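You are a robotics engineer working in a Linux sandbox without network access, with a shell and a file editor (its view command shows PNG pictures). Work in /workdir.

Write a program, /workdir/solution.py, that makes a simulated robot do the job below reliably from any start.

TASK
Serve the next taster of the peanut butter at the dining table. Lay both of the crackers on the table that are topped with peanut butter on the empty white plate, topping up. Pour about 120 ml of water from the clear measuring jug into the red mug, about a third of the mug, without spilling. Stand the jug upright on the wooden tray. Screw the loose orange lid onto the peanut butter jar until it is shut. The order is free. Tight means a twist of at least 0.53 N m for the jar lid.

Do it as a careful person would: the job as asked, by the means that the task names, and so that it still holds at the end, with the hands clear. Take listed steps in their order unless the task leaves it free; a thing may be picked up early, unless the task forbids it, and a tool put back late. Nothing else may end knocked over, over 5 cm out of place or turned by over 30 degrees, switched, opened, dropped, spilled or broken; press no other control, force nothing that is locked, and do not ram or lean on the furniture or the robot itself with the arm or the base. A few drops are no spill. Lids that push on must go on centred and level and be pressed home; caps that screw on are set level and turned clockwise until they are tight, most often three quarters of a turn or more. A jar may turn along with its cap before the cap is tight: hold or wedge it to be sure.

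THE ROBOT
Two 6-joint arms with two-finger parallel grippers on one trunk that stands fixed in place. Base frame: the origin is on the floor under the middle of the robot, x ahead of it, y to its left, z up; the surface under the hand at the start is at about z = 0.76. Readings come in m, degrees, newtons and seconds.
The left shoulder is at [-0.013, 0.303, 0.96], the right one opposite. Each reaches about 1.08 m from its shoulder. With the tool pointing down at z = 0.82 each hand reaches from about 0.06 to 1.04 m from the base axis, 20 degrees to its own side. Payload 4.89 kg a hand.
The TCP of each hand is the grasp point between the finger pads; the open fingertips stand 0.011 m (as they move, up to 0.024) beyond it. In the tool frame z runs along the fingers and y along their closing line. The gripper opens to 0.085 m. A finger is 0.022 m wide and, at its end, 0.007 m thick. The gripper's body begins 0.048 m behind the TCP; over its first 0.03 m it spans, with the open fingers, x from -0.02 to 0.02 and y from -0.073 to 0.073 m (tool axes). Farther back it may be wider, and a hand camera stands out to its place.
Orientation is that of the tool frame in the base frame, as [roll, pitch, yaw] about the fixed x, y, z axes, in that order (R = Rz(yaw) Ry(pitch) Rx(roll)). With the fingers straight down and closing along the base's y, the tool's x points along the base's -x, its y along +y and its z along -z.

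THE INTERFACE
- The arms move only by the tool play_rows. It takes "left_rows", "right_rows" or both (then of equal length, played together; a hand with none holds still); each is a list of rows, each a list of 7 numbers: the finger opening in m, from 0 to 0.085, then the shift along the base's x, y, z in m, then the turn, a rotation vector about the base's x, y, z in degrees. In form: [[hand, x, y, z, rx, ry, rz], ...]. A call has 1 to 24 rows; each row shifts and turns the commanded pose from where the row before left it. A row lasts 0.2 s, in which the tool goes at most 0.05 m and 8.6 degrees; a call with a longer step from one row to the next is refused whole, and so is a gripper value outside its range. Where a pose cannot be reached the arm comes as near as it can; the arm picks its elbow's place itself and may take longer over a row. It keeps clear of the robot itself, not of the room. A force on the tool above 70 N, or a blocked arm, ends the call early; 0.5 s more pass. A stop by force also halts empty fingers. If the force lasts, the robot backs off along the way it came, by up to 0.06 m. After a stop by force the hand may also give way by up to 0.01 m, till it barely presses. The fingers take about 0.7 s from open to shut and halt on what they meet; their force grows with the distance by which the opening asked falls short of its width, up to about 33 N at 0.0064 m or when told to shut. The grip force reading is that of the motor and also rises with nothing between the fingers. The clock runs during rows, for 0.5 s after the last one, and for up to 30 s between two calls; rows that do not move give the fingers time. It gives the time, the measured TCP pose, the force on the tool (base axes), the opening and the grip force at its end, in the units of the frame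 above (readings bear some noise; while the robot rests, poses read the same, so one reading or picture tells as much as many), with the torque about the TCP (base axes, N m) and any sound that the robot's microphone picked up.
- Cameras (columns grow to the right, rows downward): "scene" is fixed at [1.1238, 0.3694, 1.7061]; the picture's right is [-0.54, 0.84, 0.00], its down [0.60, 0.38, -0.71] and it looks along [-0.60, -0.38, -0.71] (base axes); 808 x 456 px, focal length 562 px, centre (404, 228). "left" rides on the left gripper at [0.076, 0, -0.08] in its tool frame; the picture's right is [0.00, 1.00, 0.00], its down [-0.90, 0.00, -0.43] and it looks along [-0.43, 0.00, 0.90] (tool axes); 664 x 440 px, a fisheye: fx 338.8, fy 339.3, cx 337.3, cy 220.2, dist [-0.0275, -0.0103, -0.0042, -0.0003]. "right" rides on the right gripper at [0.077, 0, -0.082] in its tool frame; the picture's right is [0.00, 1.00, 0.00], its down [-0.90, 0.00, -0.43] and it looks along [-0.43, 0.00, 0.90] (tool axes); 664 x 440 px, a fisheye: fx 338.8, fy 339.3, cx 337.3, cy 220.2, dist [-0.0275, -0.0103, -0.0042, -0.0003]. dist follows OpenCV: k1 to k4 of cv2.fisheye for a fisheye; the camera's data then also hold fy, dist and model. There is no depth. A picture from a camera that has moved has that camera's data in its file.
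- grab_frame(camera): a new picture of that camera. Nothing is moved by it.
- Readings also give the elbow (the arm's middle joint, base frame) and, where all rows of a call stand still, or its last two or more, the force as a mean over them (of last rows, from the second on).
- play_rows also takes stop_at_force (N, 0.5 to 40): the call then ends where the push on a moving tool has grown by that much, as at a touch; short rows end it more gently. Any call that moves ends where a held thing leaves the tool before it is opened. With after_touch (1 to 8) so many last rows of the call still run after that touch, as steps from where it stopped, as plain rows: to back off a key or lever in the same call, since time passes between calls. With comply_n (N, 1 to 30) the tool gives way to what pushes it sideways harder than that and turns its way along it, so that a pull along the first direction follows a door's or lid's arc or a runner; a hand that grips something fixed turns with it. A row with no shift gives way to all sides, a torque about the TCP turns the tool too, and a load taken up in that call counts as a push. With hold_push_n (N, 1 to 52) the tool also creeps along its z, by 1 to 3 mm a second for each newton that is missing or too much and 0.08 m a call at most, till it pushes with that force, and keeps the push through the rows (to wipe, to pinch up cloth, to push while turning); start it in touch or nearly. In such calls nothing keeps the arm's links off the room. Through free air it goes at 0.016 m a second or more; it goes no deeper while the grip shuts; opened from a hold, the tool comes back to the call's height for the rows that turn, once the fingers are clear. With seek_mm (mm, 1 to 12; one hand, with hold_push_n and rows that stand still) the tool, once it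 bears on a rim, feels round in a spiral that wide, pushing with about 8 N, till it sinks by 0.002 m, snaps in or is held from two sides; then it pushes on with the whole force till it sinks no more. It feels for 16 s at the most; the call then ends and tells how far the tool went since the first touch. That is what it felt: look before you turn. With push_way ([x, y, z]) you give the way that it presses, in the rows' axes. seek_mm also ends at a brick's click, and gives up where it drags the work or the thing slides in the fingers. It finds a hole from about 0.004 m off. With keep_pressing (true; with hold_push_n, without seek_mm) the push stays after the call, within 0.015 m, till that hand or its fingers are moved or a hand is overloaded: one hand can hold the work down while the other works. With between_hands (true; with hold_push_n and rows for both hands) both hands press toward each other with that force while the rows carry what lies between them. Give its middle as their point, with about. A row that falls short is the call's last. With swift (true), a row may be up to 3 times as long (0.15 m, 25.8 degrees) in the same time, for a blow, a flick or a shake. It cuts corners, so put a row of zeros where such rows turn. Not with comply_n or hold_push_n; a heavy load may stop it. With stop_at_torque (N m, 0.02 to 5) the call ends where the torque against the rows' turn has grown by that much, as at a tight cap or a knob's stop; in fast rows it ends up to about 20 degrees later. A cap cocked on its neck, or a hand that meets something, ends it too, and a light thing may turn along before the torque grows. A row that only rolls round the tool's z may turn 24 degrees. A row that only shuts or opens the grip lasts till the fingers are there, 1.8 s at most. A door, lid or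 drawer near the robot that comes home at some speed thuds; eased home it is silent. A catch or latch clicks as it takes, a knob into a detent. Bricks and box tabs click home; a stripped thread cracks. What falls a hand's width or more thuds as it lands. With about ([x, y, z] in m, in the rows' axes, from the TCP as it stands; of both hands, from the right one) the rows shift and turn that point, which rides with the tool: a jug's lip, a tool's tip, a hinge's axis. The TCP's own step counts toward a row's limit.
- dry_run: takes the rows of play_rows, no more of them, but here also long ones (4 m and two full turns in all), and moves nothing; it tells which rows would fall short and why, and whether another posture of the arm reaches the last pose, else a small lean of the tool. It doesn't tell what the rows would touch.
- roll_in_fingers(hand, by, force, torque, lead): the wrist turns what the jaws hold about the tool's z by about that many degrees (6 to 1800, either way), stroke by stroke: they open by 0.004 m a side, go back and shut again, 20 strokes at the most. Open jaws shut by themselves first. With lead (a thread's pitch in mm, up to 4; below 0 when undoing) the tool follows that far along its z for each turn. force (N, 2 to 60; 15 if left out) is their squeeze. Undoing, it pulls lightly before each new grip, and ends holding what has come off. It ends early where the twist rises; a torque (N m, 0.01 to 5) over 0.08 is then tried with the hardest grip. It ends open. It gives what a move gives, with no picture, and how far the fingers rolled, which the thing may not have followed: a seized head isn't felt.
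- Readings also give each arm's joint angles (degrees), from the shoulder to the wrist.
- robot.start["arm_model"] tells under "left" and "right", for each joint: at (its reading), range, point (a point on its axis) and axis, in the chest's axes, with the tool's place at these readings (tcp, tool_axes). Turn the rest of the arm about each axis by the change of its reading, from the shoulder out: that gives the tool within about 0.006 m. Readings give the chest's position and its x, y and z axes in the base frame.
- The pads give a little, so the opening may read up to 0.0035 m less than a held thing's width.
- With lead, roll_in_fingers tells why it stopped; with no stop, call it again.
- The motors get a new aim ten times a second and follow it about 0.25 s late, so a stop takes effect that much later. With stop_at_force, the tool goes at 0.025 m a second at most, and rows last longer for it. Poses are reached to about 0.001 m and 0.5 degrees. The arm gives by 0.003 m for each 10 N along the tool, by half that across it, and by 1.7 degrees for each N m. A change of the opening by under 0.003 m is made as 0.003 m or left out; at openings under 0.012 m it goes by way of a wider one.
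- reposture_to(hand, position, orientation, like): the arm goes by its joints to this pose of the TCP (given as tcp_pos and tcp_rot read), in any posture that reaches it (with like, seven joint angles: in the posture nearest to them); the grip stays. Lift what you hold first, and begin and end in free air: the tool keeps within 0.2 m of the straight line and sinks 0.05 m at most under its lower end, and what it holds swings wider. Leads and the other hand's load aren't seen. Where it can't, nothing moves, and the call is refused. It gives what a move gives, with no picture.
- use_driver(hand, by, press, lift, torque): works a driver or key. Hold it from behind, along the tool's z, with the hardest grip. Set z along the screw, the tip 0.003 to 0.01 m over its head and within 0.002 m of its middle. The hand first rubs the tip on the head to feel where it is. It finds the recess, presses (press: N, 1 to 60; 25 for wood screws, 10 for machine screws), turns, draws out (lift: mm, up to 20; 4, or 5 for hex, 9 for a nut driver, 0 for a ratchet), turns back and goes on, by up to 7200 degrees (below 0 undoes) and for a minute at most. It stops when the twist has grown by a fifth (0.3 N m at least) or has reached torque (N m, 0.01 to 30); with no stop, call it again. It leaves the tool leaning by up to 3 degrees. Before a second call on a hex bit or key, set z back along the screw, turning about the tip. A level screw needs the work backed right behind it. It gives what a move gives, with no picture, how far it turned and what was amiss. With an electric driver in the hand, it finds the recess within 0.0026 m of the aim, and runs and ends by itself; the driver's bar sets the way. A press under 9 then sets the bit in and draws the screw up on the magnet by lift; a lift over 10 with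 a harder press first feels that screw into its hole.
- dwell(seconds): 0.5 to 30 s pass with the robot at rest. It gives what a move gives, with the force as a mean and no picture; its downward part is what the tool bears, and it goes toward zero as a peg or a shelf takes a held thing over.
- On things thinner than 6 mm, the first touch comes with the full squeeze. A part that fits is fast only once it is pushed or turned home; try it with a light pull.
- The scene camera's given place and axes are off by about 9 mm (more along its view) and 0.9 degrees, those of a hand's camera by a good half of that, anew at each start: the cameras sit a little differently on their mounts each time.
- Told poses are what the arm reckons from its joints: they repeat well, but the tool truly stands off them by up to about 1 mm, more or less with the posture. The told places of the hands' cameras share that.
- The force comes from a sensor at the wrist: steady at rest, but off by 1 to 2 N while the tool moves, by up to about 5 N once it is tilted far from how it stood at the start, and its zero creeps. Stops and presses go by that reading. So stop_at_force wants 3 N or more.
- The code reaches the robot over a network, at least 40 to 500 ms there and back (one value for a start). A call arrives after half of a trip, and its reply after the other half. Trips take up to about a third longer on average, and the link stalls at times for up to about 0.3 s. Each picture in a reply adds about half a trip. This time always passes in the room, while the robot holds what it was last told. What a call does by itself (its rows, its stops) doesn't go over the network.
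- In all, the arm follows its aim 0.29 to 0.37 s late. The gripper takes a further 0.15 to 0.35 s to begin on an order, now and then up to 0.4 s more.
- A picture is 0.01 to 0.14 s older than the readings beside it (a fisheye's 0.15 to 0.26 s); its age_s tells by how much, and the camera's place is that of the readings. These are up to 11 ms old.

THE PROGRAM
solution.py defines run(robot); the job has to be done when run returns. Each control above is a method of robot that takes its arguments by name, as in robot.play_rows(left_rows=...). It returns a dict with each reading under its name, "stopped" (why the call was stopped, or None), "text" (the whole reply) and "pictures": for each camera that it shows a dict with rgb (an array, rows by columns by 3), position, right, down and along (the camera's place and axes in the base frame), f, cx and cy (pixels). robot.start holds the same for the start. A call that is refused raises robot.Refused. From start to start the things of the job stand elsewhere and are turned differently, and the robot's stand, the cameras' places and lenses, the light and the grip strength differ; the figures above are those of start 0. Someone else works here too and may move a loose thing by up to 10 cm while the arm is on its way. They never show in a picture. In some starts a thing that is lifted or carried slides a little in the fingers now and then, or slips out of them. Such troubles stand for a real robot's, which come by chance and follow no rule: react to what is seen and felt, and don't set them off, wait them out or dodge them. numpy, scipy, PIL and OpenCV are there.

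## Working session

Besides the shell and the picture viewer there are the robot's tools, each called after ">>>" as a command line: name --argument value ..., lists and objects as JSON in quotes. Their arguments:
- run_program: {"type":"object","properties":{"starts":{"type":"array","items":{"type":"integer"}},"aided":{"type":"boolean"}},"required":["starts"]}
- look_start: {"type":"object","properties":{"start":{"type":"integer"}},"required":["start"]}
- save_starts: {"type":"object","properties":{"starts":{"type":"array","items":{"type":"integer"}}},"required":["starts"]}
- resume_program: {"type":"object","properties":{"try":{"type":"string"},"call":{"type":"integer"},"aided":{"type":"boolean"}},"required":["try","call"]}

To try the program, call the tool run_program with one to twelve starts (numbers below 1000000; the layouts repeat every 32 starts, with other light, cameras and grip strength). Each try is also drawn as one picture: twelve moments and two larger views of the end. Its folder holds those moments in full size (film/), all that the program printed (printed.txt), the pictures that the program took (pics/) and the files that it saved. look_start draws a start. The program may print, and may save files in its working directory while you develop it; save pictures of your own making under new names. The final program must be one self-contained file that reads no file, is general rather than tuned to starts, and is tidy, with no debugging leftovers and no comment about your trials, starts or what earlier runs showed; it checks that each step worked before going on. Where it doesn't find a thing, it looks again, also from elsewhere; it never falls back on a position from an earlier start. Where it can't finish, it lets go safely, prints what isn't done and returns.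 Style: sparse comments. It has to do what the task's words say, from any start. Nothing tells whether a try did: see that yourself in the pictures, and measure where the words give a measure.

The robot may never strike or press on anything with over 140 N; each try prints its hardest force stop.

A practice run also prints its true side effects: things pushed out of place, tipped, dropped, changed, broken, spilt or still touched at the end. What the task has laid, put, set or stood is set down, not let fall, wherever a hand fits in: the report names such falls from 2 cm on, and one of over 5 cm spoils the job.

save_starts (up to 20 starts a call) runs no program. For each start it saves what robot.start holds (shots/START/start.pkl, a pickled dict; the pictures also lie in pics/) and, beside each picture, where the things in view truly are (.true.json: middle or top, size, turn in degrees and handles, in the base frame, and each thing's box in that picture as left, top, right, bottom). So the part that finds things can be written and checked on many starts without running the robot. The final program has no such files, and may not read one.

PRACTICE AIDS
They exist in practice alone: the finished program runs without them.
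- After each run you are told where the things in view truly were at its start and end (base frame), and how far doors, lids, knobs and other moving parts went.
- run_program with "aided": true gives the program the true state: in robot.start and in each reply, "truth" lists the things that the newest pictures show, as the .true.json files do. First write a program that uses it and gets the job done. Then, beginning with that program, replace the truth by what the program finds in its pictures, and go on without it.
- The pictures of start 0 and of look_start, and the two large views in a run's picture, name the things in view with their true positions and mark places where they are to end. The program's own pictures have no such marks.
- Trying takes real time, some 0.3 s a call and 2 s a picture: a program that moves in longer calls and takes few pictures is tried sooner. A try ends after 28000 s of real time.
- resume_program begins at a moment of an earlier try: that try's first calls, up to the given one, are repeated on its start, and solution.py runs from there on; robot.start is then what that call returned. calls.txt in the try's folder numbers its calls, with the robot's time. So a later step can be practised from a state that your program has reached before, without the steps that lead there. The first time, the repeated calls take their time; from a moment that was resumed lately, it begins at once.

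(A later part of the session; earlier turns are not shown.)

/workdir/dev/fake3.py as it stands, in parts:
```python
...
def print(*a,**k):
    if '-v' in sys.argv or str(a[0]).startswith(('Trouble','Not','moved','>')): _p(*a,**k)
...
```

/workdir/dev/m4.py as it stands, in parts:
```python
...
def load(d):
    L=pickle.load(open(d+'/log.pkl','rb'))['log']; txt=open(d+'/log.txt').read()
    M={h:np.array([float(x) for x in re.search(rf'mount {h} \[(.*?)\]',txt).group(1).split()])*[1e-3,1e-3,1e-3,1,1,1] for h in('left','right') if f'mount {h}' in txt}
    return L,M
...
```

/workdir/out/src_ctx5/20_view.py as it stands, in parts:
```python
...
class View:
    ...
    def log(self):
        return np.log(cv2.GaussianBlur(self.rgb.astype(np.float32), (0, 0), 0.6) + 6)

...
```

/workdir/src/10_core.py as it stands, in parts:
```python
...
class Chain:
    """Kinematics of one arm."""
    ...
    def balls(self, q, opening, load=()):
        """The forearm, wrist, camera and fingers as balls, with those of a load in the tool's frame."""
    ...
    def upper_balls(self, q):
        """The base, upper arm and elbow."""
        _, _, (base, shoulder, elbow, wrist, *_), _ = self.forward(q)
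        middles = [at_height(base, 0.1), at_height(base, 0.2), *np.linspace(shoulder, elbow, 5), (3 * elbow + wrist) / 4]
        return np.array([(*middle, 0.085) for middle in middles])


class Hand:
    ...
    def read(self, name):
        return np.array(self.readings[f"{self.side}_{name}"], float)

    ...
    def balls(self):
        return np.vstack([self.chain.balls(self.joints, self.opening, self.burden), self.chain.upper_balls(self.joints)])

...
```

```bash
cd /workdir && cat dev/data.py; cat > dev/n1.py <<'E'
exec(open('/workdir/dev/m4.py').read())
import glob
rows=[]
for d in sorted(glob.glob('runs/02[0-3]_start*')):
    try: P=pickle.load(open(d+'/log.pkl','rb'))
    except Exception: continue
    ch={h:Chain(P['model'][h],np.array([0,0,.96])) for h in('left','right')}
    best=[]
    for e in P['log']:
        if 'pic' in e: continue
        s=e['state']; B={}
        for h in ch:
            q=np.array(s[h+'_joint angles'])[Chain.JOINTS]; B[h]=np.vstack([ch[h].balls(q,s[h+'_grip_width']),ch[h].upper_balls(q)])
        a,b=B['left'][:,None],B['right'][None]; D=np.linalg.norm(a[...,:3]-b[...,:3],axis=-1)-a[...,3]-b[...,3]
        i,j=np.unravel_index(D.argmin(),D.shape); bad=any('reach' in k for k in s)
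        if bad: print(d,e['n'],round(D.min(),3),i,j,'BAD',B['left'][i],B['right'][j],s['left_tcp_pos'],s['left_tcp_rot'],s['right_tcp_pos'],s['right_tcp_rot'],[v for k,v in s.items() if 'reach' in k])
        best.append((round(D.min(),3),e['n'],int(i),int(j),e['stack'][2:4]))
    seen=set()
    for b in sorted(best):
        k=tuple(b[4][:1])
        if k not in seen and b[0]<.06: seen.add(k); print('   ',d[-8:],*b)
E
python3 dev/n1.py
```

```text
import pickle,glob,os,sys,time
os.chdir('/workdir')
for f in sorted(glob.glob('src/[123]*.py')): exec(compile(open(f).read(),f,'exec'))
np.set_printoptions(precision=4,suppress=True,linewidth=170)
class Run:
    def __init__(s,d,recal=False):
        s.dir=d; s.name=d.split('_start')[-1]; D=pickle.load(open(d+'/log.pkl','rb')); s.log=D['log']; s.shots=[e for e in s.log if 'pic' in e]
        s.truth=[]
        for e in s.log:
            for t in e['truth'] or []:
                if 'centre' in t and not any(o['name']==t['name'] and apart(o['centre'],t['centre'])<.03 for o in s.truth): s.truth.append(t)
        f=d+'/mount.pkl'
        if recal or not os.path.exists(f):
            s.mount={h:np.zeros(6) for h in('left','right')}
            s.mount={h:calibrate([s.view(e) for e in s.shots if e['opt']['camera']==h and(e['tag'] not in('','plate') or 'survey' in e['stack'])],b) for h,b in(('right',(.3,.9,-.58,.1)),('left',(.2,.8,-.35,.35)))}
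            pickle.dump(s.mount,open(f,'wb'))
        s.mount=pickle.load(open(f,'rb'))
    def view(s,e):
        p=dict(e['pic']); p['rgb']=cv2.imdecode(p['png'],1); v=View(p,s.mount[e['opt']['camera']]); v.e=e; return v
    def views(s,tag,cam=None): return [s.view(e) for e in s.shots if (e['tag']==tag or tag in e['stack']) and cam in(None,e['opt']['camera'])]
    def T(s,name): return [t for t in s.truth if t['name']==name and not(name=='mug' and t['centre'][0]>.6)]
    def axis(s,name):
        t=s.T(name)[0]; return np.array(t['centre'])-{'mug':.019,'measuring jug':.015}.get(name,0)*heading(t['yaw'])
def runs(pat='014',**k): return [Run(d,**k) for d in sorted(glob.glob(f'runs/{pat}_start*'))]
def ortho(v,c,w,h,n=150):
    g=Grid((c[0]-w,c[0]+w,c[1]-w,c[1]+w),2*w/n); return np.ascontiguousarray(v.sample(g.points(h),v.rgb)[0][:n,:n][::-1,::-1,::-1])
def sheet(ims,cols,out='out/a.png'):
    H=max(i.shape[0] for i in ims); W=max(i.shape[1] for i in ims)
    ims=[cv2.copyMakeBorder(i if i.ndim==3 else cv2.cvtColor(i,8),0,H-i.shape[0]+2,0,W-i.shape[1]+2,0) for i in ims]
    while len(ims)%cols: ims.append(ims[0]*0)
    cv2.imwrite(out,np.vstack([np.hstack(ims[i:i+cols]) for i in range(0,len(ims),cols)]))
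def lab(im,t): im=np.ascontiguousarray(im); cv2.putText(im,str(t),(3,13),0,.45,(0,200,0),1); return im
def white(v):
    l=v.log[v.valid>0][::7]; g=l.mean(1); return np.median(l[g>=np.percentile(g,70)],0)
def aligned(v,c,yaw,w,h,n=200,im=None):
    u=np.linspace(w,-w,n); P=at_height(c,h)+u[:,None,None]*heading(yaw)+u[None,:,None]*heading(yaw+90)
    return v.sample(P,im)
def show(l,gain=1): return np.clip(np.exp(l*gain)*200,0,255).astype(np.uint8)[...,::-1]
NAMES={Cracker:'topped cracker',Lid:'jar lid',Jar:'peanut butter jar',Plate:'snack plate',Mug:'mug',Jug:'measuring jug',Tray:'wooden tray'}
def tpose(K,t):
    c=np.array(t['centre'])-{'mug':.019,'measuring jug':.015}.get(t['name'],0)*heading(t['yaw']); return c,t['yaw']+180*(K is Jug)
def report(K,V,box,truths):
    """best true and best false rating, and fit error"""
    pad=K.radius+.02; o=Overlay(V,np.add(box,[-pad,pad,-pad,pad]),K.cell); S=K.rate(o); x,y=o.grid.x,o.grid.y
    S[(x<box[0])|(x>box[1])|(y<box[2])|(y>box[3])]=0; pk=o.peaks(S,4,K.radius); T=[tpose(K,t) for t in truths]; s=''
    for c,yaw in T:
        if not(box[0]<c[0]<box[1] and box[2]<c[1]<box[3]): continue
        m=[(a,p) for a,p in pk if apart(p,c)<.025 and a>0]
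        if not m: s+='MISS '; continue
        f=K(m[0][1]).fit(V); d=(f.position-c)*1e3; s+=f'{m[0][0]:.2f}({d[0]:.0f},{d[1]:.0f}'+(f',{wrap(f.yaw-yaw,K.period):.0f}°' if K.period else '')+') '
    fa=[(a,p) for a,p in pk if all(apart(p,c)>=.025 for c,_ in T)]
    return s+(f'f{fa[0][0]:.2f}'+(f'@{fa[0][1][:2].round(2)}' if fa[0][0]>K.sure else '') if fa else '')Traceback (most recent call last):
  File "/workdir/dev/n1.py", line 13, in <module>
    q=np.array(s[h+'_joint angles'])[Chain.JOINTS]; B[h]=np.vstack([ch[h].balls(q,s[h+'_grip_width']),ch[h].upper_balls(q)])
               ~^^^^^^^^^^^^^^^^^^^
KeyError: 'left_joint angles'
```

```bash
cd /workdir && sed -i "s/        if 'pic' in e: continue/        if 'pic' in e or 'left_joint angles' not in e['state'] or 'right_joint angles' not in e['state']: continue/" dev/n1.py && python3 dev/n1.py; python3 - <<'E'
import pickle
L=pickle.load(open('/workdir/runs/023_start13/log.pkl','rb'))['log']
for n in (0,1,40,72,75): print(list(L[n]['state']))
E
```

```text
    3_start0 0.007 261 8 14 ['seat_lid', 'g']
    3_start0 0.007 266 8 14 ['screw', 'grip']
    3_start0 0.035 239 0 6 ['fetch_lid', 'hand_over']
    3_start0 0.049 340 1 14 ['let_go', 'move']
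    3_start1 0.003 228 8 14 ['seat_lid', 'g']
    3_start1 0.003 244 8 14 ['screw', 'wait']
    3_start1 0.033 40 14 22 ['take_jug', 'g']
    3_start1 0.035 206 5 5 ['fetch_lid', 'hand_over']
    3_start1 0.046 311 1 14 ['let_go', 'move']
    _start10 0.005 250 8 14 ['screw', 'grip']
    _start10 0.009 245 8 14 ['seat_lid', 'play']
    _start10 0.034 222 5 5 ['fetch_lid', 'hand_over']
    _start10 0.054 308 1 14 ['let_go', 'move']
runs/023_start13 76 0.013 3 13 BAD [0.2673 0.1556 0.9865 0.018 ] [0.2525 0.0714 0.9767 0.055 ] [0.2481, 0.2087, 0.9499] [179.9, 0.0, 19.6] [0.3178, -0.147, 0.8943] [-175.0, -70.1, -78.8] ['row 4 (row 4: the arm would meet the other arm; short by 0.007 m and 3.0 degrees)']
    _start13 0.013 76 3 13 ['pour', 'go']
    _start13 0.021 77 3 13 ['withdraw', 'move']
    _start13 0.024 93 21 13 ['take_jug', 'go']
    _start13 0.043 85 21 13 ['put_aside', 'set_down']
runs/023_start19 73 0.01 3 13 BAD [0.309  0.0977 1.0133 0.018 ] [0.354  0.0386 0.977  0.055 ] [0.2761, 0.1432, 0.9776] [179.8, -0.3, 36.0] [0.3551, -0.1883, 0.8935] [175.6, -69.8, -85.0] ['row 10 (row 10: the arm would meet the other arm; short by 0.005 m and 2.0 degrees)']
    _start19 0.01 73 3 13 ['pour', 'settle']
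    _start19 0.013 74 4 18 ['withdraw', 'move']
    _start24 0.008 57 14 22 ['take_jug', 'settle']
    3_start4 0.024 62 9 22 ['take_jug', 'shift_jug']
    3_start4 0.058 117 9 14 ['pour', 'meter']
    3_start5 0.004 228 8 14 ['seat_lid', 'g']
    3_start5 0.005 237 8 14 ['screw', 'move']
    3_start5 0.033 206 6 0 ['fetch_lid', 'hand_over']
    3_start5 0.051 295 1 14 ['let_go', 'move']
['stopped', 'clock', 'left_tcp_pos', 'left_tcp_rot', 'left_force', 'left_moment', 'left_grip_width', 'left_grasp_force', 'left_joint angles', 'left_elbow', 'right_tcp_pos', 'right_tcp_rot', 'right_force', 'right_moment', 'right_grip_width', 'right_grasp_force', 'right_joint angles', 'right_elbow', "left joints allow a turn about the tool's z of", 'chest position', 'chest axes']
['stopped', 'clock', 'left_tcp_pos', 'left_tcp_rot', 'left_force', 'left_moment', 'left_grip_width', 'left_grasp_force', 'left_joint angles', 'left_elbow', 'right_tcp_pos', 'right_tcp_rot', 'right_force', 'right_moment', 'right_grip_width', 'right_grasp_force', 'right_joint angles', 'right_elbow', "right joints allow a turn about the tool's z of", 'chest position', 'chest axes']
['stopped', 'clock', 'left_tcp_pos', 'left_tcp_rot', 'left_force', 'left_moment', 'left_grip_width', 'left_grasp_force', 'left_joint angles', 'left_elbow', 'right_tcp_pos', 'right_tcp_rot', 'right_force', 'right_moment', 'right_grip_width', 'right_grasp_force', 'right_joint angles', 'right_elbow', "right joints allow a turn about the tool's z of", 'chest position', 'chest axes']
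['stopped', 'clock', 'left_tcp_pos', 'left_tcp_rot', 'left_force', 'left_moment', 'left_grip_width', 'left_grasp_force', 'left_joint angles', 'left_elbow', 'right_tcp_pos', 'right_tcp_rot', 'right_force', 'right_moment', 'right_grip_width', 'right_grasp_force', 'right_joint angles', 'right_elbow', "left joints allow a turn about the tool's z of", 'chest position', 'chest axes']
['stopped', 'clock', 'left_tcp_pos', 'left_tcp_rot', 'left_force', 'left_moment', 'left_grip_width', 'left_grasp_force', 'left_joint angles', 'left_elbow', 'right_tcp_pos', 'right_tcp_rot', 'right_force', 'right_moment', 'right_grip_width', 'right_grasp_force', 'right_joint angles', 'right_elbow', 'right hand out of reach, approached as far as the arm can', "right joints allow a turn about the tool's z of", 'chest position', 'chest axes']
```

```bash
cd /workdir && cp -r src out/src_ctx6 && python3 - <<'E'
import json,glob
T=json.load(open(glob.glob('shots/10/pics/*scene.true.json')[0]))
T=T if isinstance(T,list) else T.get('things',T)
for t in T: print({k:v for k,v in t.items() if k in('name','centre','size','yaw','tilt','top')})
E
python3 -c "import scipy; print(scipy.__version__)"; ls runs/023_start10/pics | head -80 | tr '\n' ' '
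```

```text
{'name': 'topped cracker', 'centre': [0.506, -0.334, 0.762], 'size': [0.053, 0.053, 0.004], 'yaw': -168.0, 'tilt': 0}
{'name': 'snack plate', 'centre': [0.62, -0.08, 0.77], 'size': [0.2, 0.197, 0.02], 'yaw': -180.0, 'tilt': 0}
{'name': 'topped cracker', 'centre': [0.505, -0.247, 0.762], 'size': [0.053, 0.053, 0.004], 'yaw': 69.0, 'tilt': 0}
{'name': 'measuring jug', 'centre': [0.401, -0.059, 0.832], 'size': [0.173, 0.12, 0.145], 'yaw': 11.0, 'tilt': 0}
{'name': 'mug', 'centre': [0.275, 0.087, 0.807], 'size': [0.116, 0.078, 0.095], 'yaw': 13.0, 'tilt': 0}
{'name': 'wooden tray', 'centre': [0.404, 0.445, 0.791], 'size': [0.34, 0.25, 0.062], 'yaw': -10.0, 'tilt': 0}
{'name': 'peanut butter jar', 'centre': [0.529, -0.458, 0.808], 'size': [0.072, 0.071, 0.096], 'yaw': -25.0, 'tilt': 0}
{'name': 'peanut butter dollop', 'centre': [0.505, -0.334, 0.769]}
{'name': 'pine cone', 'centre': [0.629, -0.709, 0.943], 'size': [0.08, 0.08, 0.093], 'yaw': -160.0, 'tilt': 0}
{'name': 'pepper shaker cap', 'centre': [0.603, -0.682, 0.864], 'size': [0.041, 0.041, 0.054], 'yaw': -180.0, 'tilt': 0}
{'name': 'brew button', 'centre': [0.82, -0.662, 1.02]}
{'name': 'jar lid', 'centre': [0.599, -0.256, 0.77], 'size': [0.073, 0.073, 0.018], 'yaw': -180.0, 'tilt': 180}
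{'name': 'tasting card', 'centre': [0.67, -0.318, 0.76]}
{'name': 'peanut butter dollop', 'centre': [0.504, -0.248, 0.768]}
{'name': 'salt shaker cap', 'centre': [0.663, -0.682, 0.864], 'size': [0.041, 0.041, 0.054], 'yaw': -180.0, 'tilt': 0}
{'name': 'mini pumpkin', 'centre': [0.39, -0.728, 0.957], 'size': [0.109, 0.109, 0.07], 'yaw': -160.0, 'tilt': 0}
1.16.1
000_left.json 000_left.png 000_right.json 000_right.png 000_scene.json 000_scene.png 005_right.json 005_right.png 009_right.json 009_right.png 013_right.json 013_right.png 017_right.json 017_right.png 021_right.json 021_right.png 025_right.json 025_right.png 030_left.json 030_left.png 034_left.json 034_left.png 038_left.json 038_left.png 044_left.json 044_left.png 048_left.json 048_left.png 052_left.json 052_left.png 058_right.json 058_right.png 062_right.json 062_right.png 066_right.json 066_right.png 070_right.json 070_right.png 075_right.json 075_right.png 080_right.json 080_right.png 085_right.json 085_right.png 096_left.json 096_left.png 102_left.json 102_left.png 107_left.json 107_left.png 109_left.json 109_left.png 111_left.json 111_left.png 114_left.json 114_left.png 116_left.json 116_left.png 118_left.json 118_left.png 120_left.json 120_left.png 122_left.json 122_left.png 125_left.json 125_left.png 127_left.json 127_left.png 129_left.json 129_left.png 131_left.json 131_left.png 134_left.json 134_left.png 136_left.json 136_left.png 138_left.json 138_left.png 144_left.json 144_left.png 
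```

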